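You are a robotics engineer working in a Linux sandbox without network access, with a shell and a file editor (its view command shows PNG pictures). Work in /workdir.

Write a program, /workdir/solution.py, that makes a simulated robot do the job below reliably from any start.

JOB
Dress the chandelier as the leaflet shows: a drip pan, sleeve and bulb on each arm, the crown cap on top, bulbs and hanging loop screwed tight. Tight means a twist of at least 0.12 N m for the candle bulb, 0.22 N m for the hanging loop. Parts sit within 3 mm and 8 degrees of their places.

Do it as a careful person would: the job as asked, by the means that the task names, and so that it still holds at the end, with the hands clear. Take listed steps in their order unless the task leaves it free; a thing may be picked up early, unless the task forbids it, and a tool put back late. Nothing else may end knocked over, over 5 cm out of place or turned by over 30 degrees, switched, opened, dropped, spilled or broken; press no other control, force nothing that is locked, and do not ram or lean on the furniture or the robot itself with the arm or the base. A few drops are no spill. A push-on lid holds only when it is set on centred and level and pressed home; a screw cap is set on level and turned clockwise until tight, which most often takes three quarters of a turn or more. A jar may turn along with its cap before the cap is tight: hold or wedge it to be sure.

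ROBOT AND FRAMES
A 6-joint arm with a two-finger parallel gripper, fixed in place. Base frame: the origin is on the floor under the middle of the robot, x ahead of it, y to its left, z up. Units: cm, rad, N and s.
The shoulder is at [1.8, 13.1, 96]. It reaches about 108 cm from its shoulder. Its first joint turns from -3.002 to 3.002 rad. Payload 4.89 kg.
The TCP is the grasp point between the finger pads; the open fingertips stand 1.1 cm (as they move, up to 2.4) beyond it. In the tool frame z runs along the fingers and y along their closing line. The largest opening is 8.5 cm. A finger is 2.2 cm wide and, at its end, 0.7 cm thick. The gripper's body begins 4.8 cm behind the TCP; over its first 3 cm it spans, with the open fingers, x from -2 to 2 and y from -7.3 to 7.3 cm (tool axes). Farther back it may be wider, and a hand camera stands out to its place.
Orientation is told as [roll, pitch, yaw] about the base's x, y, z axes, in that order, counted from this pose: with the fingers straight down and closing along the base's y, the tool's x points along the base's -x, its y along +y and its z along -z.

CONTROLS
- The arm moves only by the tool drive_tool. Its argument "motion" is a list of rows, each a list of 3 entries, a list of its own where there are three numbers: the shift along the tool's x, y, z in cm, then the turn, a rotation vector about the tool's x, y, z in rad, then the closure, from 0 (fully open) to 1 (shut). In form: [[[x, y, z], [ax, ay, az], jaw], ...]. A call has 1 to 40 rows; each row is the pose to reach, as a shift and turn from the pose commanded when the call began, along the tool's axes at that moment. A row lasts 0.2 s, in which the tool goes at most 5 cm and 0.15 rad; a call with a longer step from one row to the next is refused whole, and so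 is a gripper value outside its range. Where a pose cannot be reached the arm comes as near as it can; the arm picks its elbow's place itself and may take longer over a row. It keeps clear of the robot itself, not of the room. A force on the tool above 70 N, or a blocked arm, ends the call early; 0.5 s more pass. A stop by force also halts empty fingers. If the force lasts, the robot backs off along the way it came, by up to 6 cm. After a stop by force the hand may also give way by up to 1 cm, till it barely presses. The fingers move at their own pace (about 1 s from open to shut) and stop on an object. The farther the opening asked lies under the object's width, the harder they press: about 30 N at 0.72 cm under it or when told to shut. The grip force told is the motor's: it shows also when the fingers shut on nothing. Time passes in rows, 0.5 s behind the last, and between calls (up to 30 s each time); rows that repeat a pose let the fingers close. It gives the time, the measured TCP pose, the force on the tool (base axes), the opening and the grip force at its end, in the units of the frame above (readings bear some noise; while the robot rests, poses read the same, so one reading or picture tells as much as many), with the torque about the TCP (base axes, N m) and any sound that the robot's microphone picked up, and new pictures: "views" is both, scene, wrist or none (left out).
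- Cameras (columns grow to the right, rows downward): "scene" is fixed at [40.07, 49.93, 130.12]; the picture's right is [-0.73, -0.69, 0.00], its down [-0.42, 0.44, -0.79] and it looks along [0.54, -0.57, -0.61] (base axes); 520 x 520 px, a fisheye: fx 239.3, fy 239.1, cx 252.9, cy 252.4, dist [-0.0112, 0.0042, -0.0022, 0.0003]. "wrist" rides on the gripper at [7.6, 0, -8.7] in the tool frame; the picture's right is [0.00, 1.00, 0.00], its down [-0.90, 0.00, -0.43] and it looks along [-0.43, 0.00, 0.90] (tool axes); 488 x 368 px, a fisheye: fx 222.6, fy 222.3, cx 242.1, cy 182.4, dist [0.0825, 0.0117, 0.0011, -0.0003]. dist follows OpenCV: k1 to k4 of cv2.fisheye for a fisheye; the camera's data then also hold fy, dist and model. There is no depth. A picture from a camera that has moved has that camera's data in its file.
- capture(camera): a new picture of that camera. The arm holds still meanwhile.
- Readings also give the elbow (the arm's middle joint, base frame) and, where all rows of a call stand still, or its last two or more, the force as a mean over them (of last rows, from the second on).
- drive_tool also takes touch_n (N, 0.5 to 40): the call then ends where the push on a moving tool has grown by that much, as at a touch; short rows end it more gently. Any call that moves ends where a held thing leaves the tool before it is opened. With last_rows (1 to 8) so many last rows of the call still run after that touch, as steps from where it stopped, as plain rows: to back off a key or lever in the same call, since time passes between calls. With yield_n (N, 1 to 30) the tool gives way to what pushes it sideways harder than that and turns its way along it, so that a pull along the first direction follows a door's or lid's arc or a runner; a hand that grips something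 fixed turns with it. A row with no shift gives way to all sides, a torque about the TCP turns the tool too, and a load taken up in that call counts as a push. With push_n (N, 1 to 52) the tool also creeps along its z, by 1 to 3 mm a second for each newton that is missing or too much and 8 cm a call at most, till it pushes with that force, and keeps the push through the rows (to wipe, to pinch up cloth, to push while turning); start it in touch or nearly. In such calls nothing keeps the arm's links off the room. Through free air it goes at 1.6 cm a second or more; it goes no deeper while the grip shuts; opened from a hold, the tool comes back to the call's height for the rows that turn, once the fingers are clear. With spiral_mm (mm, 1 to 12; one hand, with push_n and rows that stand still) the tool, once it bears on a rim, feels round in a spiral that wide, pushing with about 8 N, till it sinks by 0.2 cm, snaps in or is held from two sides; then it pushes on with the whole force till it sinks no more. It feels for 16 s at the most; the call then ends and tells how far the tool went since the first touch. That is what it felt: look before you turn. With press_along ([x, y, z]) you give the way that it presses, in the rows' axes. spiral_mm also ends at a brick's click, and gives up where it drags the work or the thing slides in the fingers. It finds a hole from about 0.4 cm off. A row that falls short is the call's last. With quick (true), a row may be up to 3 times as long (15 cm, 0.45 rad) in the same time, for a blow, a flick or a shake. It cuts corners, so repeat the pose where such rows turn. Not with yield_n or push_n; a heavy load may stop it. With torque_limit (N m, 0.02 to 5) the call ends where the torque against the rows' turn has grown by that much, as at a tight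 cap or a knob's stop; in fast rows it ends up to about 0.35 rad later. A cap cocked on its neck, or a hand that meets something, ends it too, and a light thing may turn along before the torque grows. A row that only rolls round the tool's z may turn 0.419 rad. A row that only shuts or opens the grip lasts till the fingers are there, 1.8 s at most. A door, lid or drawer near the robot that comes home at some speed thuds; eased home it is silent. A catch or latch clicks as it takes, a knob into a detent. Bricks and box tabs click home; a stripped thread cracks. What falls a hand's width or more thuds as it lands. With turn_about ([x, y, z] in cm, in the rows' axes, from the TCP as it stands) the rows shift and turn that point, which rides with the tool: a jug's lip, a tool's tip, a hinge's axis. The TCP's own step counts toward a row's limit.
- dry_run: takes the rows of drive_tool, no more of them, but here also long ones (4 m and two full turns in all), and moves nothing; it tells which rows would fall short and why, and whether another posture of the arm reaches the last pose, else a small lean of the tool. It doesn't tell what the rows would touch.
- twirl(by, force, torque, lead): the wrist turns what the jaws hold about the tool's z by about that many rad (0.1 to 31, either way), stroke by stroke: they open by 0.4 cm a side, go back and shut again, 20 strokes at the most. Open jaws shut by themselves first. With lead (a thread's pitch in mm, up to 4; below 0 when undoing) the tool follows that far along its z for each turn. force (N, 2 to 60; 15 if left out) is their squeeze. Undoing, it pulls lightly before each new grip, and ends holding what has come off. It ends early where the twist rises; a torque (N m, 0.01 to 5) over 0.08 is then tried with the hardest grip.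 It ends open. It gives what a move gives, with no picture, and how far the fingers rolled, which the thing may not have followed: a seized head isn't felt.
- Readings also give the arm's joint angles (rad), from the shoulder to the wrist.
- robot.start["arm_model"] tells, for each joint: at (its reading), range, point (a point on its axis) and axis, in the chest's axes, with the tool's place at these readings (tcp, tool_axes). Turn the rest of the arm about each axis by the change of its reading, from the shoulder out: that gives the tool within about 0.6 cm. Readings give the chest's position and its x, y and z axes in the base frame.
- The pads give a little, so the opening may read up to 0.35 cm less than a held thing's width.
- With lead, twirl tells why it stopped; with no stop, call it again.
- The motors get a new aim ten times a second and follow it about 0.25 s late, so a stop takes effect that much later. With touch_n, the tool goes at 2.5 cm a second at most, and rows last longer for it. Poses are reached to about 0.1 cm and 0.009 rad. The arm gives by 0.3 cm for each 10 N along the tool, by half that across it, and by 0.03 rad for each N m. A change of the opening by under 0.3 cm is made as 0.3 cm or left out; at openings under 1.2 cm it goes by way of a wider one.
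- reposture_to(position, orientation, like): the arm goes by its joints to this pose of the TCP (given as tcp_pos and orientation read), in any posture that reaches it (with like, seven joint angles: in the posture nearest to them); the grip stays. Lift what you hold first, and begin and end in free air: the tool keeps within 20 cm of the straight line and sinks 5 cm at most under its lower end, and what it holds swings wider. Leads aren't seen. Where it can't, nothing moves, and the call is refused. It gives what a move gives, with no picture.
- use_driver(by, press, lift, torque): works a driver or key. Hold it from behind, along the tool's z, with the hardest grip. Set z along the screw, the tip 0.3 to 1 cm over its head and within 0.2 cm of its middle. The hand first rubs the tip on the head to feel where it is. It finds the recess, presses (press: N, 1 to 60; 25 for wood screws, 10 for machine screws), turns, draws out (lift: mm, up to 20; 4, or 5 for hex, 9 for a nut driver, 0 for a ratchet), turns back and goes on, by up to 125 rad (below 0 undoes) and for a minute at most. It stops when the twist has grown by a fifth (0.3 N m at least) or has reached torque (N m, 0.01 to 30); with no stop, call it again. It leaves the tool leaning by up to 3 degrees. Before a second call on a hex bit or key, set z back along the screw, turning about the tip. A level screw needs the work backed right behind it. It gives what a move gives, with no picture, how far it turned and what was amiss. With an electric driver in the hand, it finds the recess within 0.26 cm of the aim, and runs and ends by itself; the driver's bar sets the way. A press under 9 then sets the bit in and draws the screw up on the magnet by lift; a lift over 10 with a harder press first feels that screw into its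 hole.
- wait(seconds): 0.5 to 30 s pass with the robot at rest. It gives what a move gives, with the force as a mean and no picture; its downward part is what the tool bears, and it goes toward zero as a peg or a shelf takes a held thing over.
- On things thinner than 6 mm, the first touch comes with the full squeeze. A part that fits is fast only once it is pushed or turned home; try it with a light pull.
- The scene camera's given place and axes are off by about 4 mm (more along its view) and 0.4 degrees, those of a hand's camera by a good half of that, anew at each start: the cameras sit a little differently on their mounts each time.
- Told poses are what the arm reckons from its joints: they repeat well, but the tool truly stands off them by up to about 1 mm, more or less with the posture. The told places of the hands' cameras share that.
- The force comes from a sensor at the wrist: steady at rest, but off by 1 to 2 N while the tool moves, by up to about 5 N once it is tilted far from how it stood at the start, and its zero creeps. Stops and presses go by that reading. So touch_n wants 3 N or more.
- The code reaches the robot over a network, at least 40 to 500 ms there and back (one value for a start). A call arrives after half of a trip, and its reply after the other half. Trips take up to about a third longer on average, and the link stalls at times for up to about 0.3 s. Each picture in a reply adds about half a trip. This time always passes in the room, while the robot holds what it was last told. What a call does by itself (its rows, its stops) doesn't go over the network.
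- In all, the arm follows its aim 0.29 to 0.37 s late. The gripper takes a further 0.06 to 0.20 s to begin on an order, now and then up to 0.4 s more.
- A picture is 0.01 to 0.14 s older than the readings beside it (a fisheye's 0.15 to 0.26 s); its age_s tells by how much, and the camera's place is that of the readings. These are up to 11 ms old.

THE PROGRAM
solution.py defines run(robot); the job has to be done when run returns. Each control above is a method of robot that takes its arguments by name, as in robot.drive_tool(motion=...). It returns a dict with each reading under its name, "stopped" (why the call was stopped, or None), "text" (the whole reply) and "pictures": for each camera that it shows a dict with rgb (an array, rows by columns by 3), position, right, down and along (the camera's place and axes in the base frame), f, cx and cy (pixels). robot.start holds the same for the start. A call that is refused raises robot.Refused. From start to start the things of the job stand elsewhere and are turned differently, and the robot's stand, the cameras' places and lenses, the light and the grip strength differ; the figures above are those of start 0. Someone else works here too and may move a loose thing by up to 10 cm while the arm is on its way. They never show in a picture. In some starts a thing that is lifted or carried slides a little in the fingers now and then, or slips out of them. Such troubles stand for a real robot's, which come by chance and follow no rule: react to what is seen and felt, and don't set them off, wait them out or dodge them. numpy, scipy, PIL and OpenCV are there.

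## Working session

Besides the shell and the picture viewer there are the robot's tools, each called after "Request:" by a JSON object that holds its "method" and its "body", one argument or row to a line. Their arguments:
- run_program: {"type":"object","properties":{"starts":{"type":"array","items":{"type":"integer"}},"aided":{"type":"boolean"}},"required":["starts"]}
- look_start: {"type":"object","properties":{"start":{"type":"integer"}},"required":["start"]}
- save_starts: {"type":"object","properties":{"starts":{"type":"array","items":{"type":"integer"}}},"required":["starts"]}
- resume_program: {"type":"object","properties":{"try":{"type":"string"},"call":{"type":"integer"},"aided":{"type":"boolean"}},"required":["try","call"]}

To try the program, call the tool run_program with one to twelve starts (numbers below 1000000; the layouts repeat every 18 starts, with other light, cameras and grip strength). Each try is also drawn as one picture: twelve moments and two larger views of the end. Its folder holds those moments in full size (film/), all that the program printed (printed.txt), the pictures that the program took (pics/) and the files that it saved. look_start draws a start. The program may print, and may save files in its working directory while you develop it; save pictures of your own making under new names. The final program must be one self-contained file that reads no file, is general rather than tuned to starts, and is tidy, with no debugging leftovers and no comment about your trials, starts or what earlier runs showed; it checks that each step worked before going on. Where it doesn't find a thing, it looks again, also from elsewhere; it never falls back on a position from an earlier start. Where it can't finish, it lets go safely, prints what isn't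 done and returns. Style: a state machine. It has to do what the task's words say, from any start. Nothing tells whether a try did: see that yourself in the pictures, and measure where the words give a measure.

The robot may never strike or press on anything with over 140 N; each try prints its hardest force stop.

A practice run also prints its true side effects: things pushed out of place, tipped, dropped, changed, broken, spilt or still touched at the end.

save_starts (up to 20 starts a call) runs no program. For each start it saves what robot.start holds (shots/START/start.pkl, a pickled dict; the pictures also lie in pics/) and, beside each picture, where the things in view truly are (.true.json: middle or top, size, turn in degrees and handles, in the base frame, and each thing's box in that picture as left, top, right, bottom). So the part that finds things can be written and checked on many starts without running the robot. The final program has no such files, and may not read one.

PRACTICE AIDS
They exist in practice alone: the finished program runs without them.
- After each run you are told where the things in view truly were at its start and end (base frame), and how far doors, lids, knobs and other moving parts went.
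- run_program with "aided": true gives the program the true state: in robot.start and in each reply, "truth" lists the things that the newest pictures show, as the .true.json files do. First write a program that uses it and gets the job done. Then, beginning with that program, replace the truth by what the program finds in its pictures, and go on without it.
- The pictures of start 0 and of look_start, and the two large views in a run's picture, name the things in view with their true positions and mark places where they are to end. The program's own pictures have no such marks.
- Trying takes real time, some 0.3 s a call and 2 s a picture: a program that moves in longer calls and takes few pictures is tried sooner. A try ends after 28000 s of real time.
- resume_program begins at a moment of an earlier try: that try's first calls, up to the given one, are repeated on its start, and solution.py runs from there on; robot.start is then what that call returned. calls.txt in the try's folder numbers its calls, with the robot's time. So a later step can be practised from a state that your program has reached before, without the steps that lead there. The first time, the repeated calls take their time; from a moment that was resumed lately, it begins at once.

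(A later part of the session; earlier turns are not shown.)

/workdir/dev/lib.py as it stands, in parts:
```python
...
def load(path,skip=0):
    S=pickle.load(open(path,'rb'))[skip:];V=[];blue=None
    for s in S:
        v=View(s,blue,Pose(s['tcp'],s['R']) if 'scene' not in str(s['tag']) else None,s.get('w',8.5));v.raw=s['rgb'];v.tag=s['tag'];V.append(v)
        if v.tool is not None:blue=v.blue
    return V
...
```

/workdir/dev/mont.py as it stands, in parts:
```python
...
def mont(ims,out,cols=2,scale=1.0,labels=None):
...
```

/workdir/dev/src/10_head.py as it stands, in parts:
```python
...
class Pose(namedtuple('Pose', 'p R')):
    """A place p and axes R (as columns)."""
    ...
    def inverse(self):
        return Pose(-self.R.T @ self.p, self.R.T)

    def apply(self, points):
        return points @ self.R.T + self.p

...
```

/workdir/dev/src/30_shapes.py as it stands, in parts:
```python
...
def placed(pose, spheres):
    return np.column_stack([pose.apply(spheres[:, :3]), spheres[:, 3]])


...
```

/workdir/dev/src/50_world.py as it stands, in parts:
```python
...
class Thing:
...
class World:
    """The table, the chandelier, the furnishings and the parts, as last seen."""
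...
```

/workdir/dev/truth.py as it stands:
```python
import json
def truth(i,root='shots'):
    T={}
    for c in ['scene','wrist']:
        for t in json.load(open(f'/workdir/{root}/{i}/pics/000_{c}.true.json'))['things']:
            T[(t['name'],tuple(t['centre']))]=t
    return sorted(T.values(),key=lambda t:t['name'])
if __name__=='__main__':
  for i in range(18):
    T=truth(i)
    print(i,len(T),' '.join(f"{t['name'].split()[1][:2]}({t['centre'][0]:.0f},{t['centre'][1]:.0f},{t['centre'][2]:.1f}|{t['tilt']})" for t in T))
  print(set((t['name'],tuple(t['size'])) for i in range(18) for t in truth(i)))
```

```bash
cd /workdir/dev; cat src/50_world.py src/60_arm.py; cat lib.py t5.py e_survey.py
```

```text
# ---------------------------------------------------------------- what is where

class Thing:
    def __init__(self, shape, pose):
        self.shape, self.pose = shape, pose
        self.failures = 0

    @property
    def spheres(self):
        return placed(self.pose, self.shape.spheres)

    @property
    def middle(self):
        return self.spheres[:, :3].mean(0)


def reversed_pose(shape, pose):
    """The pose of a lying part that is turned end for end."""
    return pose.turned(turn(UP * np.pi), pose.apply(UP * (shape.spheres[:, 2].max() + .4) / 2 + UP * .3 * (shape is BULB)))


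def touching(a, b):
    """How far two sets of spheres stay apart; below zero where they overlap."""
    return (np.linalg.norm(a[:, None, :3] - b[:, :3], axis=2) - a[:, None, 3] - b[:, 3]).min()


class World:
    """The table, the chandelier, the furnishings and the parts, as last seen."""
    SEARCHES = [(BULB, 0, 1.75, 15, .35), (PAN, 0, 1.1, 1, .25), (CAP, 0, 1., 1, .25),
                (SLEEVE, 0, 5., 1, .2), (SLEEVE, 1, 1.3, 12, .3), (LOOP, 0, 1., 24, .3)]

    def __init__(self):
        self.chandelier = self.table = self.half = None
        self.furnishings, self.loose, self.fitted = [], [], []

    def things(self, without=None):
        return [t for t in [self.chandelier] + self.furnishings + self.fitted + self.loose if t is not without]

    def spheres(self, without=None):
        return np.vstack([t.spheres for t in self.things(without)])

    def masks(self, views, things):
        """For each view the pixels that these things leave clear; the chandelier's flat foot hides nothing."""
        spheres = np.vstack([t.spheres[t.spheres[:, 2] > TABLE + .6] if t is self.chandelier else t.spheres for t in things])
        return [view.clear_of(spheres) for view in views]

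    def on_table(self, points, margin=0.):
        return (abs((points - self.table.p) @ self.table.R)[..., :2] + margin < self.half).all(-1)

    def ground(self, point):
        """The height of the highest thing that may bear a part at this place."""
        x, y, _ = abs(self.chandelier.pose.inverse().apply(point))
        tops = [t.shape.pieces[0][1][:, 2].max() for t in self.furnishings
                if t.shape is not LEAFLET and (abs(t.pose.inverse().apply(point))[:2] < (15, 4)).all()]
        return TABLE + max(tops + [.75 * (x + y < 9.9)])

    def find_chandelier(self, views):
        plan = Plan(views, [v.free for v in views], (-60, -110), (120, 110), .5)
        fits = [fit(CHANDELIER, pose, views) for pose in plan.search(SOCKETS, UPRIGHT, 13, np.radians(np.arange(0, 90, 2)), .3, 4)]
        fits = [f for f in fits if f.match > .4 and f.seen > 1]
        if fits:
            self.chandelier = Thing(CHANDELIER, max(fits, key=lambda f: f.match).pose)
        return bool(fits)

    def find_furnishings(self, views):
        """The table's edges, the two wooden racks and the leaflet."""
        centre, self.furnishings = self.chandelier.pose.p, []
        masks = self.masks(views, [self.chandelier] + self.fitted)
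        plan = Plan(views, masks, centre - 85, centre + 85, .5)
        patch = cv2.morphologyEx(np.uint8(plan.layer(TABLE, 'table') > .4), cv2.MORPH_OPEN, np.ones((5, 5)))
        _, labels, stats, _ = cv2.connectedComponentsWithStats(patch)
        middle, size, angle = cv2.minAreaRect(np.float32(plan.grid[labels == 1 + stats[1:, 4].argmax()][:, :2]))
        back = heading(math.radians(angle + 90 * (size[0] > size[1])))
        self.table = Pose(np.array([*middle, TABLE]), axes(UP, np.cross(back, UP) * np.sign(back[:2] @ middle)))
        self.half = np.array([max(size), min(size)]) / 2
        for pose in plan.search(BLOCK, UPRIGHT, 2, np.radians(np.arange(0, 180, 5)), .42, 4, self.on_table):
            found, shape = max(((fit(s, pose, views, masks, spans=(6, 4, 3, 2, 1, 1)), s) for s in (BLOCK, BOARD)), key=lambda f: f[0].match)
            if found.match > .5 and all(t.shape is not shape for t in self.furnishings):
                self.furnishings.append(Thing(shape, found.pose))
        masks = self.masks(views, [self.chandelier] + self.fitted + self.furnishings)
        plan = Plan(views, masks, centre - 85, centre + 85, .5)
        yaws = bearing(self.table.R[:, 0]) + np.radians(np.arange(-60, 61, 3))
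        fits = [fit(LEAFLET, pose, views, masks, (3, 3, .005, 1e-4, 1e-4, 1), spans=(12, 8, 6, 4, 3, 2, 1, 1))
                for pose in plan.search(LEAFLET, UPRIGHT, 0, yaws, .4, 3, lambda p: self.on_table(p, 12), 'other')]
        self.furnishings += [Thing(LEAFLET, f.pose) for f in sorted(fits, key=lambda f: -f.match)[:1]]

    def measure(self, shape, pose, views, masks):
        """Fits a resting part; one that stands on something else may stand at any height."""
        raised = placed(pose, shape.spheres)[:, 2].min() > TABLE + .8 or abs(pose.R[2, 2]) > .9 and pose.p[2] > TABLE + .3
        return fit(shape, pose, views, masks, (1, 1, .1, .01, .01, 1) if raised else ON_TABLE)

    def find_parts(self, views):
        """All parts that are not yet on the chandelier. Gives the names of those that stay missing."""
        tall = [self.chandelier] + self.fitted + [t for t in self.furnishings if t.shape is LEAFLET]
        masks = self.masks(views, tall)
        reach = self.table.apply(corners((*-self.half, 0), (*self.half, 0)))
        plan, candidates = Plan(views, masks, reach.min(0) - 3, reach.max(0) + 3, .3), []
        wanted = [shape for shape in ORDER]
        for thing in self.fitted:
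            wanted.remove(thing.shape)
        for shape, rest, z, turns, floor in (s for s in self.SEARCHES if s[0] in wanted):
            yaws = np.arange(turns) * (2 if shape is LOOP else 1) * np.pi / turns
            for pose in plan.search(shape, shape.rests[rest], z, yaws, floor, 24 if z > 3 else 12, lambda p: self.on_table(p, -1)):
                lifts = {0., self.ground(Thing(shape, pose).middle) - TABLE}
                for start, lift in itertools.product([pose] + [reversed_pose(shape, pose)] * (shape is BULB), lifts):
                    candidates.append((shape, self.measure(shape, start.moved(UP * lift), views, masks)))
        self.loose = []
        for threshold in (.72, .55):
            for shape, found in sorted(candidates, key=lambda c: -c[1].match):
                thing = Thing(shape, found.pose)
                if found.match > threshold and found.seen > .8 and shape in wanted and touching(thing.spheres, self.spheres()) > -.8:
                    self.loose.append(thing)
                    wanted.remove(shape)
            masks = self.masks(views, tall + self.loose)
            candidates = [(s, self.measure(s, f.pose, views, masks)) for s, f in candidates if s in wanted and f.match > .25]
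        return [shape.name for shape in wanted]
# ---------------------------------------------------------------- moving

class Arm:
    """Sends the tool along paths of base-frame poses and keeps the latest readings."""
    STEP, ANGLE = 4.5, .14

    def __init__(self, robot):
        self.robot = robot
        self.closure = 0.
        self.read(robot.start)
        self.aim = self.pose

    def read(self, reply):
        self.pose = Pose(np.array(reply['tcp_pos'], float),
                         Rotation.from_euler('xyz', reply['orientation']).as_matrix() @ np.diag([-1., 1., -1.]))
        self.joints = np.array(reply['joint angles'])[Kinematics.LIVE]
        self.opening, self.squeeze = reply['gripper_width'], reply['gripper_force']
        self.force = np.array(reply.get('mean force', reply['contact_force']), float)
        self.torque = np.array(reply['torque'], float)
        self.stopped = reply['stopped']

    def send(self, poses, **limits):
        """One call with these rows. Rows count from the commanded pose, which has to be reckoned along."""
        back = self.aim.inverse()
        rows = [[(back * a).p.tolist(), turn_of((back * a).R).tolist(), self.closure] for a in poses]
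        self.read(self.robot.drive_tool(motion=rows, **limits))
        if self.stopped:
            way = along([self.aim] + poses, .02, .004) if len(poses) < 30 else poses
            self.aim = min(way, key=lambda a: np.dot(a.gap(self.pose), (1, 10)))
        else:
            self.aim = poses[-1]
        distance, angle = self.aim.gap(self.pose)
        self.aim = self.aim.blend(self.pose, 1. if distance > .3 or angle > .02 else .1)
        return not self.stopped

    def follow(self, poses, step=STEP, angle=ANGLE, **limits):
        """Go through the poses in straight legs; tells whether the tool got to the end."""
        rows = along([self.aim] + list(poses), step, angle)
        while rows:
            n = next((i for i, a in enumerate(rows) if i == 39 or self.aim.gap(a)[1] > 2.8), len(rows))
            now, rows = rows[:n], rows[n:]
            if not self.send(now if rows else now + now[-1:], **limits):
                return False
        return True

    def jaws(self, opening):
        self.closure = float(np.clip(1 - opening / OPEN, 0, 1))
        self.send([self.aim] * 3)


import glob,pickle,sys,time
sys.path.insert(0,'/workdir/dev')
for f in sorted(glob.glob('/workdir/dev/src/*.py')):exec(compile(open(f).read(),f,'exec'))
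from truth import truth
from mont import mont
np.set_printoptions(precision=3,suppress=True,linewidth=220)
def load(path,skip=0):
    S=pickle.load(open(path,'rb'))[skip:];V=[];blue=None
    for s in S:
        v=View(s,blue,Pose(s['tcp'],s['R']) if 'scene' not in str(s['tag']) else None,s.get('w',8.5));v.raw=s['rgb'];v.tag=s['tag'];V.append(v)
        if v.tool is not None:blue=v.blue
    return V
def survey(i):return load(f'/workdir/data/survey{i}.pkl',2)
def draw(v,items=(),spheres=None,k=2,mask=None):
    im=cv2.resize(v.raw[:,:,::-1],None,fx=k,fy=k,interpolation=cv2.INTER_CUBIC)
    if mask is not None:im[cv2.resize(mask,None,fx=k,fy=k,interpolation=cv2.INTER_NEAREST)==0,2]=110
    for shape,pose,col in items:
        p=v.outline(shape,pose)[0]
        for u in np.rint((v.pixels(p)+.5)*k-.5).astype(int):
            if 0<=u[0]<im.shape[1] and 0<=u[1]<im.shape[0]:im[u[1],u[0]]=col
    if spheres is not None:
        for s in spheres:
            u=(v.pixels(s[:3])+.5)*k-.5;cv2.circle(im,(int(u[0]*16),int(u[1]*16)),int(16*k*s[3]*v.focal[0]/np.linalg.norm(s[:3]-v.camera.p)),(0,255,0),1,cv2.LINE_AA,4)
    return im

KIND={'pan':PAN,'sleeve':SLEEVE,'cap':CAP,'bulb':BULB,'loop':LOOP}
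def rect(v,o,u,w,ur,wr,res=.03,grid=1):
    a,b=np.meshgrid(np.arange(*ur,res),np.arange(wr[1],wr[0],-res))
    im=cv2.remap(v.raw[:,:,::-1].copy(),v.pixels(o+a[...,None]*u+b[...,None]*w).astype(np.float32),None,cv2.INTER_CUBIC)
    f=lambda x,y:(int(round((x-ur[0])/res)),int(round((wr[1]-y)/res)))
    for x in np.arange(math.ceil(ur[0]),ur[1],grid):
        for y in np.arange(math.ceil(wr[0]),wr[1],grid):cv2.circle(im,f(x,y),1,(0,0,255) if x%5==0 or y%5==0 else (0,255,255),-1)
    return im,f
MID={'drip pan':.8,'candle sleeve':3.55,'candle bulb':4.85,'crown cap':.75,'hanging loop':3.}

def world_of(i):
    V=survey(i);W=World();assert W.find_chandelier(V)
    f,seat=calibrate(W.chandelier.pose,V);W.chandelier.pose=f.pose;W.find_furnishings(V)
    return V,W,W.find_parts(V)
from lib import *
out={}
for i in eval(sys.argv[1]):
    t=time.time();V,W,miss=world_of(i);o=f'{i} {len(W.furnishings)} {miss} {time.time()-t:.1f}s'
    for th in W.loose:
        c=th.pose.apply(UP*MID[th.shape.name]);d,n=min(((np.linalg.norm(c-t['centre']),t['name']) for t in truth(i)))
        m=W.measure(th.shape,th.pose,V,W.masks(V,[t for t in W.things(th) if t.shape not in(BLOCK,BOARD)]))
        o+=f" {th.shape.name.split()[1][0]}{m.match:.2f}"+(f'!({d:.1f})' if d>.33 or n!=th.shape.name else '')
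    print(o,flush=True)
    f=lambda ts:[(t.shape.name,t.pose.p,t.pose.R) for t in ts]
    pickle.dump((f([W.chandelier]),f(W.furnishings),f(W.loose),tuple(W.table),W.half),open(f'../data/world{i}.pkl','wb'))
import pickle
def run(robot):
    A=Arm(robot);K=Kinematics(robot.start);rad=math.radians;shots=[]
    gx,gy=np.meshgrid(np.arange(-110,130,1.5),np.arange(-130,130,1.5));G=np.stack([gx,gy,0*gx+74],-1)
    votes=np.zeros(gx.shape)
    def add(p,tag):
        p=dict(p);p['tag']=tag;p['tcp']=A.pose.p;p['R']=A.pose.R;p['w']=A.opening;shots.append(p)
        c=Cam(p);m=c.px(G).astype(np.float32);im=cv2.remap(cv2.GaussianBlur(c.rgb,(0,0),1.5),m[...,0],m[...,1],cv2.INTER_LINEAR).astype(float)
        t=np.log((im[...,2]+4)/(im[...,0]+4));ok=(im[...,1]>15)&(t>.12)&(im[...,1]>im[...,0]*1.08)
        if ok.sum()>100:
            b=np.median(t[ok]);votes[...]+=ok&(abs(t-b)<.07)
    def go(g):
        q1,s=K.solve([g]);assert s[0]>0,(g,s)
        P,Rs,_=K.chain(A.joints+(q1[0]-A.joints)*np.linspace(0,1,13)[1:,None]);P[:,2]=np.maximum(P[:,2],106)
        A.follow([Pose(a,b) for a,b in zip(P,Rs)])
    for c in ('scene','wrist'):add(robot.start['pictures'][c],'start '+c)
    done=set()
    while True:
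        m=cv2.morphologyEx((votes>0).astype(np.uint8),cv2.MORPH_OPEN,np.ones((3,3)))
        n,l,st,_=cv2.connectedComponentsWithStats(m);k=1+np.argmax(st[1:,4]);hull=cv2.convexHull(G[l==k][:,:2].astype(np.float32))
        todo=[]
        for r,step,tilt in ((44,22,-.1),(68,14,-.05)):
            for az in np.arange(-6*22 if r<50 else -126,130,step):
                look=K.origin+heading(rad(az))*(r+8)
                if (r,az) not in done and cv2.pointPolygonTest(hull,(float(look[0]),float(look[1])),True)>-8:
                    p=K.origin+heading(rad(az))*(r+7);p[2]=109;todo.append((np.linalg.norm(p-A.pose.p),r,az,Pose(p,hand_axes(rad(az),tilt))))
        if not todo:break
        _,r,az,g=min(todo,key=lambda t:t[0]);done.add((r,az));go(g);rep=robot.capture(camera='wrist');add(rep['pictures']['wrist'],f'{r} {az}')
    print(len(done),list(rep))
    pickle.dump(shots,open('shots.pkl','wb'))
```

```bash
cd /workdir/dev; cat truth.py mont.py mock0.py t6.py; ls ../runs | head -50; ls ../runs/010_start11; python3 - <<'E'
import pickle
s=pickle.load(open('/workdir/shots/0/start.pkl','rb'))
print(s.keys()); print(s['text'][:1500] if 'text' in s else ''); print(s['arm_model'])
E
```

```text
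import json
def truth(i,root='shots'):
    T={}
    for c in ['scene','wrist']:
        for t in json.load(open(f'/workdir/{root}/{i}/pics/000_{c}.true.json'))['things']:
            T[(t['name'],tuple(t['centre']))]=t
    return sorted(T.values(),key=lambda t:t['name'])
if __name__=='__main__':
  for i in range(18):
    T=truth(i)
    print(i,len(T),' '.join(f"{t['name'].split()[1][:2]}({t['centre'][0]:.0f},{t['centre'][1]:.0f},{t['centre'][2]:.1f}|{t['tilt']})" for t in T))
  print(set((t['name'],tuple(t['size'])) for i in range(18) for t in truth(i)))
import sys,cv2,numpy as np,glob
def mont(ims,out,cols=2,scale=1.0,labels=None):
    h=max(i.shape[0] for i in ims);w=max(i.shape[1] for i in ims)
    o=[]
    for k,i in enumerate(ims):
        if i.ndim==2:i=cv2.cvtColor(i,cv2.COLOR_GRAY2BGR)
        c=np.zeros((h,w,3),np.uint8);c[:i.shape[0],:i.shape[1]]=i
        if scale!=1:c=cv2.resize(c,None,fx=scale,fy=scale,interpolation=cv2.INTER_CUBIC if scale>1 else cv2.INTER_AREA)
        cv2.putText(c,str(labels[k] if labels else k),(3,16),0,.55,(0,255,255),1)
        o.append(c)
    while len(o)%cols:o.append(np.zeros_like(o[0]))
    cv2.imwrite(out,np.vstack([np.hstack(o[k:k+cols]) for k in range(0,len(o),cols)]))
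if __name__=='__main__':
    fs=sys.argv[4:]
    mont([cv2.imread(f) for f in fs],sys.argv[1],int(sys.argv[2]),float(sys.argv[3]),[f.split('/')[-1][:-4] for f in fs])
import pickle,runpy,numpy as np,sys,os
from scipy.spatial.transform import Rotation as Rot
ns=runpy.run_path('/workdir/solution.py');Pose=ns['Pose']
class R:
    class Refused(Exception):pass
    def __init__(s,i):
        s.start=pickle.load(open(f'/workdir/shots/{i}/start.pkl','rb'));s.A=ns['Arm'](s);s.P=s.A.pose;s.K=ns['Kinematics'](s.start)
    def drive_tool(s,motion,**k):
        prev=s.P;assert len(motion)<=40
        for r in motion:
            P=s.P*Pose(np.array(r[0]),ns['turn'](r[1]));d,a=prev.gap(P);assert d<=5 and a<=.15;prev=P
        s.P=P;r=dict(s.start);r['tcp_pos']=P.p;r['orientation']=Rot.from_matrix(P.R@np.diag([-1,1,-1.])).as_euler('xyz');r['joint angles']=np.insert(s.K.solve([P])[0][0],2,0);return r
    def capture(s,camera): return {'pictures':s.start['pictures']}
os.chdir('/tmp')
for i in range(18): ns['run'](R(i))
from lib import *
ims=[]
for i,c in ((15,(61,-30.1,75.15)),(14,(92.4,-19,74.75)),(12,(81.8,-54.6,75.15)),(10,(52.2,-17,74))):
    V,W,miss=world_of(i);c=np.array(c)
    M=W.masks(V,[W.chandelier]+[t for t in W.furnishings if t.shape is LEAFLET])
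    print([t.middle for t in W.loose if t.shape is SLEEVE],W.ground(c))
    ps=[Pose(c,np.eye(3))] if i!=10 else [Pose(c,turn(UP*a))*SLEEVE.rests[1] for a in np.arange(12)*np.pi/12]
    f=max((W.measure(SLEEVE,p,V,M) for p in ps),key=lambda f:f.match);print(i,f.pose.p,f.match,f.seen)
    o=sorted(zip(V,M),key=lambda vm:-vm[0].edges(SLEEVE,f.pose,vm[0].free,1).seen/np.linalg.norm(vm[0].camera.p-c))
    for v,m in o[:6]:
        im=draw(v,[(SLEEVE,f.pose,(0,255,0))],k=4,mask=m);u=(v.pixels(f.pose.apply(UP*3.5))*4).astype(int)
        ims.append(cv2.getRectSubPix(im,(300,300),tuple(map(float,u)))[::-1,::-1].copy())
mont(ims,'m.png',6,1)
002_start1
003_start0
004_start11
006_start11
007_start11
008_start11
009_start11
010_start11
011_start11
012_start0
012_start10
012_start14
012_start2
012_start3
012_start6
013_start0
013_start10
013_start14
013_start2
013_start3
013_start6
014_start0
014_start1
014_start2
014_start3
014_start4
014_start5
014_start6
014_start7
014_start8
015_start10
015_start11
015_start12
015_start13
015_start14
015_start15
015_start16
015_start17
015_start9
calls.txt
film
film.png
log.txt
pics
printed.txt
shots.pkl
solution.py
dict_keys(['stopped', 'text', 'clock', 'tcp_pos', 'orientation', 'contact_force', 'torque', 'gripper_width', 'gripper_force', 'joint angles', 'elbow', 'chest position', 'chest axes', 'pictures', 'arm_model'])
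clock: 0.0
tcp_pos: [38.89, 24.71, 116.45]
orientation: [0.0, -0.002, 0.0]
contact_force: [0.0, 0.0, 0.0]
torque: [0.0, 0.0, 0.0]
gripper_width: 8.51
gripper_force: 0.0
joint angles: [0.312, -0.243, 0.0, 1.726, 1.487, 1.571, 0.312]
elbow: [-3.91, -2.5, 137.28]
chest position: [0.01, -0.01, 96.0]
chest axes: [[1.0, 0.0004, 0.0], [-0.0004, 1.0, 0.0], [0.0, 0.0, 1.0]]
{'at': [0.31206, -0.24208, 0.0, 1.72683, 1.48615, 1.57062, 0.31206], 'range': [[-2.96706, 2.96706], [-1.65806, 1.95477], [0.0, 0.0], [0.03491, 2.86234], [-1.15192, 4.76475], [-2.96706, 2.96706], [-3.05433, 3.05433]], 'point': [[6.0, 0.0, 0.0], [1.76, 13.13, 0.0], [1.76, 13.13, 0.0], [-3.91, -2.46, 41.26], [33.26, 9.53, 44.63], [29.36, 21.62, 44.63], [38.89, 24.69, 34.65]], 'axis': [[0.0, 0.0, 1.0], [-0.3071, 0.9517, 0.0], [0.0, 0.0, 0.0], [-0.3071, 0.9517, 0.0], [0.3071, -0.9517, 0.0], [-0.9517, -0.3071, -0.0015], [0.0014, 0.0006, -1.0]], 'slides': [False, False, False, False, False, False, False], 'tcp': [38.91, 24.7, 20.44], 'tool_axes': [[-1.0, -0.0001, -0.0014], [-0.0001, 1.0, 0.0006], [0.0014, 0.0006, -1.0]]}
```

View /workdir/start0/pics/000_scene.png

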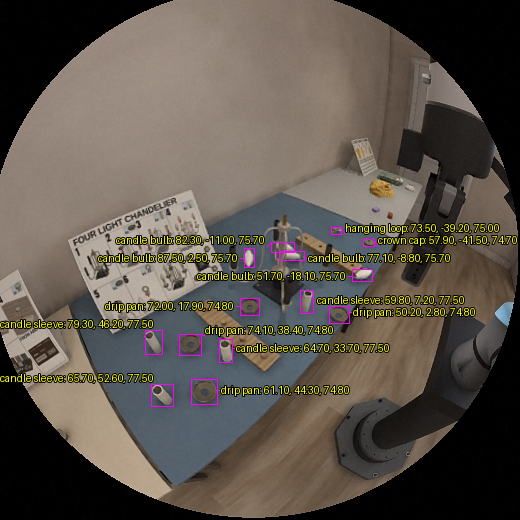

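View /workdir/start0/pics/000_wrist.png

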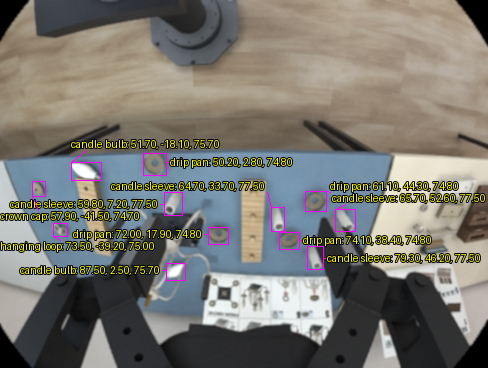

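```bash
cd /workdir/dev; cat e1.py; echo ------; cat ../runs/011_start11/printed.txt | head -60; echo -----; python3 truth.py; sed -n 1,12p ../runs/011_start11/log.txt | cut -c1-600
```

```text
def run(robot):
    A=Arm(robot);K=Kinematics(robot.start);rad=math.radians
    for c in ('scene','wrist'):
        p=dict(robot.start['pictures'][c]);p['tag']='start '+c;p['tcp']=A.p.copy();p['R']=A.R.copy();A.shots.append(p)
    gx,gy=np.meshgrid(np.arange(-110,130,1.5),np.arange(-130,130,1.5));G=np.stack([gx,gy,0*gx+74],-1)
    votes=np.zeros(gx.shape)
    def add(p):
        c=Cam(p);m=c.px(G).astype(np.float32);im=cv2.remap(cv2.GaussianBlur(c.rgb,(0,0),1.5),m[...,0],m[...,1],cv2.INTER_LINEAR).astype(float)
        votes[...]+=((im[...,2]-im[...,0])/(im[...,2]+im[...,0]+20)>.11)
    for p in A.shots:add(p)
    done=set()
    def go(p,R):
        q0=K.solve(A.p,A.R)[0][0];q1,s=K.solve(p,R);assert s[0]>0,(p,s)
        n=39
        P,Rs=K.chain(q0+(q1[0]-q0)*np.linspace(0,1,n+1)[1:,None])[:2];P[:,2]=np.maximum(P[:,2],108)
        rows=[[list(A.R.T@(a-A.p)),list(Rot.from_matrix(A.R.T@b).as_rotvec()),0.] for a,b in zip(P,Rs)]
        A.take(robot.drive_tool(motion=rows+[rows[-1]]))
    while True:
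        m=cv2.morphologyEx((votes>0).astype(np.uint8),cv2.MORPH_OPEN,np.ones((3,3)))
        n,l,st,_=cv2.connectedComponentsWithStats(m);k=1+np.argmax(st[1:,4]);hull=cv2.convexHull(G[l==k][:,:2].astype(np.float32))
        todo=[]
        for r,step,tilt in ((46,24,-.1),(70,15,-.05)):
            for az in range(-120,121,step):
                look=K.origin+heading(rad(az))*(r+6)
                if (r,az) not in done and cv2.pointPolygonTest(hull,(float(look[0]),float(look[1])),True)>-4:
                    p=K.origin+heading(rad(az))*(r+7);p[2]=109;todo.append((np.linalg.norm(p-A.p),r,az,p,tool(rad(az),tilt)))
        if not todo:break
        _,r,az,p,R=min(todo,key=lambda t:t[0]);done.add((r,az));go(p,R);add(A.snap(tag=f'{r} {az}'))
    sc=robot.start['pictures']['scene']
    if abs(sc['position'][1]-49.93)<.011 and sc['position'][2]<131:
        p=np.array(sc['position'])+np.array(sc['along'])*36+[0,0,3]
        for az,w in ((-45,8.5),(45,8.5),(-45,2.5)):
            go(p,tool(rad(az)));A.go(jaw=jaw(w),hold=3);A.snap('scene','hand %g'%w);A.snap(tag='hand %g'%w)
    A.save()
------
clock: 306.0
tcp_pos: [62.88, -15.18, 104.24]
orientation: [-0.019, 0.033, 2.797]
contact_force: [46.8, -4.8, 0.5]
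torque: [0.16, -0.73, 0.35]
gripper_width: 3.37
gripper_force: 27.0
joint angles: [-0.503, 0.195, 0.0, 1.62, 1.845, 1.545, 2.985]
elbow: [13.61, -3.41, 137.69]
joints allow a turn about the tool's z of: [0.0, -5.934]
chest position: [0.14, -0.02, 96.0]
chest axes: [[1.0, 0.0, -0.0016], [0.0, 1.0, 0.0002], [0.0016, -0.0002, 1.0]]
-----
0 14 bu(82,-11,75.7|90) bu(52,-18,75.7|90) bu(77,-9,75.7|90) bu(88,2,75.7|90) sl(66,53,77.5|0) sl(65,34,77.5|0) sl(60,7,77.5|0) sl(79,46,77.5|0) ca(58,-42,74.7|0) pa(74,38,74.8|0) pa(61,44,74.8|0) pa(72,18,74.8|0) pa(50,3,74.8|0) lo(74,-39,75.0|103)
1 14 bu(53,-25,75.7|90) bu(66,-43,75.7|90) bu(44,-66,75.7|90) bu(23,-45,75.7|90) sl(88,-4,77.5|0) sl(64,-0,77.5|0) sl(66,-23,77.5|0) sl(50,-18,77.5|0) ca(59,-70,74.7|0) pa(90,-12,74.8|0) pa(64,-15,74.8|0) pa(79,1,74.8|0) pa(39,-58,74.8|0) lo(50,-40,75.0|103)
2 14 bu(58,-32,75.7|90) bu(75,-28,75.7|90) bu(28,-40,75.7|90) bu(67,-29,75.7|90) sl(69,-5,77.5|0) sl(85,-20,77.5|0) sl(93,12,77.5|0) sl(58,-7,77.5|0) ca(36,-44,74.7|0) pa(80,15,74.8|0) pa(72,-14,74.8|0) pa(96,4,74.8|0) pa(23,-34,74.8|0) lo(53,-58,75.0|103)
3 14 bu(80,23,75.7|90) bu(89,21,75.7|90) bu(61,-6,75.7|90) bu(55,10,75.7|90) sl(57,38,75.1|90) sl(52,42,77.5|0) sl(55,68,77.5|0) sl(82,44,78.7|0) ca(69,16,74.7|0) pa(71,65,74.8|0) pa(82,54,74.8|0) pa(61,58,74.8|0) pa(61,-17,74.8|0) lo(91,6,75.0|103)
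4 14 bu(36,-27,75.7|90) bu(40,-59,75.7|90) bu(46,-18,75.7|90) bu(42,-37,75.7|90) sl(70,-38,77.5|0) sl(78,-6,77.5|0) sl(64,-2,77.5|0) sl(66,-21,77.5|0) ca(60,-62,74.7|0) pa(91,-14,74.8|0) pa(87,6,74.8|0) pa(50,-26,74.8|0) pa(25,-60,74.8|0) lo(54,-42,75.0|103)
5 14 bu(77,-9,75.7|90) bu(97,-24,75.7|90) bu(95,-36,75.7|90) bu(61,4,75.7|90) sl(70,14,77.5|0) sl(74,7,75.1|90) sl(60,-13,77.5|0) sl(64,7,77.5|0) ca(82,5,74.7|0) pa(34,15,74.8|0) pa(46,28,74.8|0) pa(49,-3,74.8|0) pa(61,-21,74.8|0) lo(82,-29,75.0|103)
6 14 bu(35,-60,75.7|90) bu(45,-76,75.7|90) bu(44,-41,75.7|90) bu(52,-83,75.7|90) sl(75,-37,77.5|0) sl(82,-29,77.5|0) sl(86,-32,77.5|0) sl(80,-9,77.5|0) ca(59,-58,74.7|0) pa(85,-21,74.8|0) pa(98,-24,74.8|0) pa(57,-40,74.8|0) pa(39,-70,74.8|0) lo(70,-62,75.0|103)
7 14 bu(32,-67,75.7|90) bu(26,-63,75.7|90) bu(75,-48,75.7|90) bu(82,-50,75.7|90) sl(74,-11,77.5|0) sl(46,-34,77.5|0) sl(61,-54,77.5|0) sl(76,-56,77.5|0) ca(72,-60,74.7|0) pa(85,-2,74.8|0) pa(67,-26,74.8|0) pa(91,-25,74.8|0) pa(68,-72,74.8|0) lo(46,-82,75.0|103)
8 14 bu(58,-38,75.7|90) bu(48,-32,75.7|90) bu(42,-54,75.7|90) bu(22,-46,75.7|90) sl(85,-26,77.5|0) sl(56,-16,77.5|0) sl(56,-32,77.5|0) sl(63,3,77.5|0) ca(29,-56,74.7|0) pa(91,5,74.8|0) pa(72,-24,74.8|0) pa(77,-0,74.8|0) pa(42,-23,74.8|0) lo(68,-32,75.0|103)
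9 14 bu(86,35,75.7|90) bu(66,7,75.7|90) bu(50,27,75.7|90) bu(63,58,75.7|90) sl(21,48,77.5|0) sl(15,76,77.5|0) sl(42,55,77.5|0) sl(37,53,77.5|0) ca(45,38,74.7|0) pa(23,61,74.8|0) pa(11,70,74.8|0) pa(34,73,74.8|0) pa(71,16,74.8|0) lo(75,54,75.0|103)
10 14 bu(31,-27,75.7|90) bu(38,-22,75.7|90) bu(28,-72,75.7|90) bu(23,-67,75.7|90) sl(71,-8,77.5|0) sl(52,-17,75.1|90) sl(63,-7,75.1|90) sl(60,-1,77.5|0) ca(51,-69,74.7|0) pa(49,-10,74.8|0) pa(70,1,74.8|0) pa(74,-16,74.8|0) pa(12,-51,74.8|0) lo(44,-49,75.0|103)
11 14 bu(52,-57,75.7|90) bu(78,-50,75.7|90) bu(64,-6,75.7|90) bu(52,-49,75.7|90) sl(43,17,77.5|0) sl(60,-2,77.5|0) sl(53,-18,77.5|0) sl(66,29,77.5|0) ca(64,-55,74.7|0) pa(45,-2,74.8|0) pa(49,32,74.8|0) pa(50,21,74.8|0) pa(80,-22,74.8|0) lo(81,-39,75.0|103)
12 14 bu(24,-50,75.7|90) bu(70,-44,75.7|90) bu(40,-34,75.7|90) bu(50,-63,75.7|90) sl(82,-55,78.7|0) sl(81,-26,77.5|0) sl(97,-28,77.5|0) sl(74,-32,77.5|0) ca(56,-36,74.7|0) pa(66,-57,74.8|0) pa(93,-36,74.8|0) pa(93,-58,74.8|0) pa(47,-44,74.8|0) lo(25,-40,75.0|103)
13 14 bu(63,-11,75.7|90) bu(69,-41,75.7|90) bu(98,-36,75.7|90) bu(65,0,75.7|90) sl(65,22,77.5|0) sl(82,12,77.5|0) sl(59,34,77.5|0) sl(67,14,77.5|0) ca(80,-14,74.7|0) pa(61,44,74.8|0) pa(83,41,74.8|0) pa(75,50,74.8|0) pa(81,-40,74.8|0) lo(91,-6,75.0|103)
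14 14 bu(84,-36,75.7|90) bu(94,-34,75.7|90) bu(76,-26,75.7|90) bu(78,-16,75.7|90) sl(78,3,78.7|0) sl(96,-6,77.5|0) sl(92,-19,78.3|0) sl(83,-12,77.5|0) ca(70,-31,74.7|0) pa(76,15,74.8|0) pa(91,21,74.8|0) pa(85,-6,74.8|0) pa(68,-57,74.8|0) lo(86,-55,75.0|103)
15 14 bu(67,-50,75.7|90) bu(74,-50,75.7|90) bu(44,-78,75.7|90) bu(41,-58,75.7|90) sl(42,-22,77.5|0) sl(61,-9,77.5|0) sl(50,-32,77.5|0) sl(61,-30,78.7|0) ca(50,-65,74.7|0) pa(39,2,74.8|0) pa(52,-5,74.8|0) pa(40,-9,74.8|0) pa(60,-64,74.8|0) lo(48,-56,75.0|103)
16 14 bu(30,-62,75.7|90) bu(65,-47,75.7|90) bu(42,-39,75.7|90) bu(68,-58,75.7|90) sl(76,-26,77.5|0) sl(50,-30,77.5|0) sl(51,-23,77.5|0) sl(68,-30,77.5|0) ca(42,-67,74.7|0) pa(81,-6,74.8|0) pa(93,-2,74.8|0) pa(64,-24,74.8|0) pa(53,-51,74.8|0) lo(64,-66,75.0|103)
17 14 bu(23,-77,75.7|90) bu(40,-31,75.7|90) bu(28,-38,75.7|90) bu(47,-62,75.7|90) sl(49,-17,77.5|0) sl(36,-30,77.5|0) sl(49,-55,77.5|0) sl(65,-5,77.5|0) ca(32,-66,74.7|0) pa(70,-19,74.8|0) pa(81,-26,74.8|0) pa(59,-35,74.8|0) pa(14,-52,74.8|0) lo(11,-60,75.0|103)
{('crown cap', (4.8, 4.8, 1.5)), ('drip pan', (5.6, 5.6, 1.6)), ('candle bulb', (3.5, 3.5, 9.7)), ('hanging loop', (4.4, 2.6, 6.0)), ('candle sleeve', (2.5, 2.5, 7.1))}
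grip 104.76 83 F [-0.2, 0.1, 0.5] T -0.04 0.77 27.0   [(102.6, 83.0)]
turn 104.69 -97 F [-1.2, 4.5, 0.7] T 0.01 0.77 27.3   [(102.5, -97.0)]
turn 104.69 -97 F [-1.3, 4.2, 0.4] T 0.01 0.77 26.9   [(102.5, 83.0)]
turn 104.65 -97 F [2.2, 2.3, 0.5] T 0.03 0.77 26.7   [(102.4, -97.0)]
turn 104.56 -97 F [-3.4, 1.5, 0.5] T 0.03 0.77 26.8   [(102.3, 83.0)]
turn 104.53 -97 F [-0.3, 0.0, 0.5] T 0.02 0.77 27.6   [(102.2, -97.0)]
turn 104.45 -97 F [2.2, 2.5, 0.6] T 0.03 0.77 26.9   [(102.2, 83.0)]
turn 104.39 -97 F [-1.5, 3.8, 0.6] T 0.01 0.77 26.8   [(102.1, -97.0)]
turn 104.41 -97 F [2.0, 2.3, 0.4] T -0.04 0.77 27.0   [(102.0, 83.0)]
turn 104.38 -97 F [-0.4, 4.2, 0.5] T 0.02 0.77 26.7   [(101.9, -97.0)]
turn 104.29 -97 F [2.1, 2.3, 0.4] T 0.01 0.77 27.1   [(101.9, 83.0)]
turn 104.22 -97 F [-2.8, 1.2, 0.8] T 0.02 0.77 26.6   [(101.8, -97.0)]
```

```bash
cd /workdir/dev; cat > p0.py <<'E'
from lib import *
SH={s.name:s for s in (PAN,SLEEVE,BULB,CAP,LOOP,CHANDELIER,BLOCK,BOARD,LEAFLET)}
def world_pkl(i):
    c,f,l,t,h=pickle.load(open(f'/workdir/data/world{i}.pkl','rb'));W=World()
    g=lambda ts:[Thing(SH[n],Pose(p,R)) for n,p,R in ts]
    W.chandelier=g(c)[0];W.furnishings=g(f);W.loose=g(l);W.table=Pose(*t);W.half=h
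    if i==10:W.loose.append(Thing(SLEEVE,Pose(np.array([59.8,-1.1,74.]),np.eye(3))))
    if i==14:W.loose.append(Thing(SLEEVE,Pose(np.array([78.1,3.,75.15]),np.eye(3))))
    return W
def top(W,k=4.4,extra=None):
    im=np.full((int(80*k),int(128*k),3),255,np.uint8);T=W.table.inverse()
    f=lambda p:(int((p[0]+64)*k*16),int((40-p[1])*k*16))
    cv2.rectangle(im,f((-60,-35)),f((60,35)),(220,190,160),-1,8,4)
    col={PAN:(40,90,140),SLEEVE:(0,160,0),BULB:(255,255,255),CAP:(0,0,255),LOOP:(255,0,255),CHANDELIER:(0,0,0),BLOCK:(100,170,210),BOARD:(130,200,240),LEAFLET:(180,180,180)}
    for t in W.furnishings+W.loose+W.fitted+[W.chandelier]:
        for s in placed(T,t.spheres):cv2.circle(im,f(s),int(s[3]*k*16),col[t.shape],-1,cv2.LINE_AA,4)
    for r in (60,80,90):cv2.circle(im,f(T.apply(np.array([6,0,74.]))),int(r*k*16),(0,200,255),1,cv2.LINE_AA,4)
    return im
if __name__=='__main__':
    mont([top(world_pkl(i)) for i in range(18)],'m.png',3,1)
E
python3 p0.py
```

```text
(no output)
```

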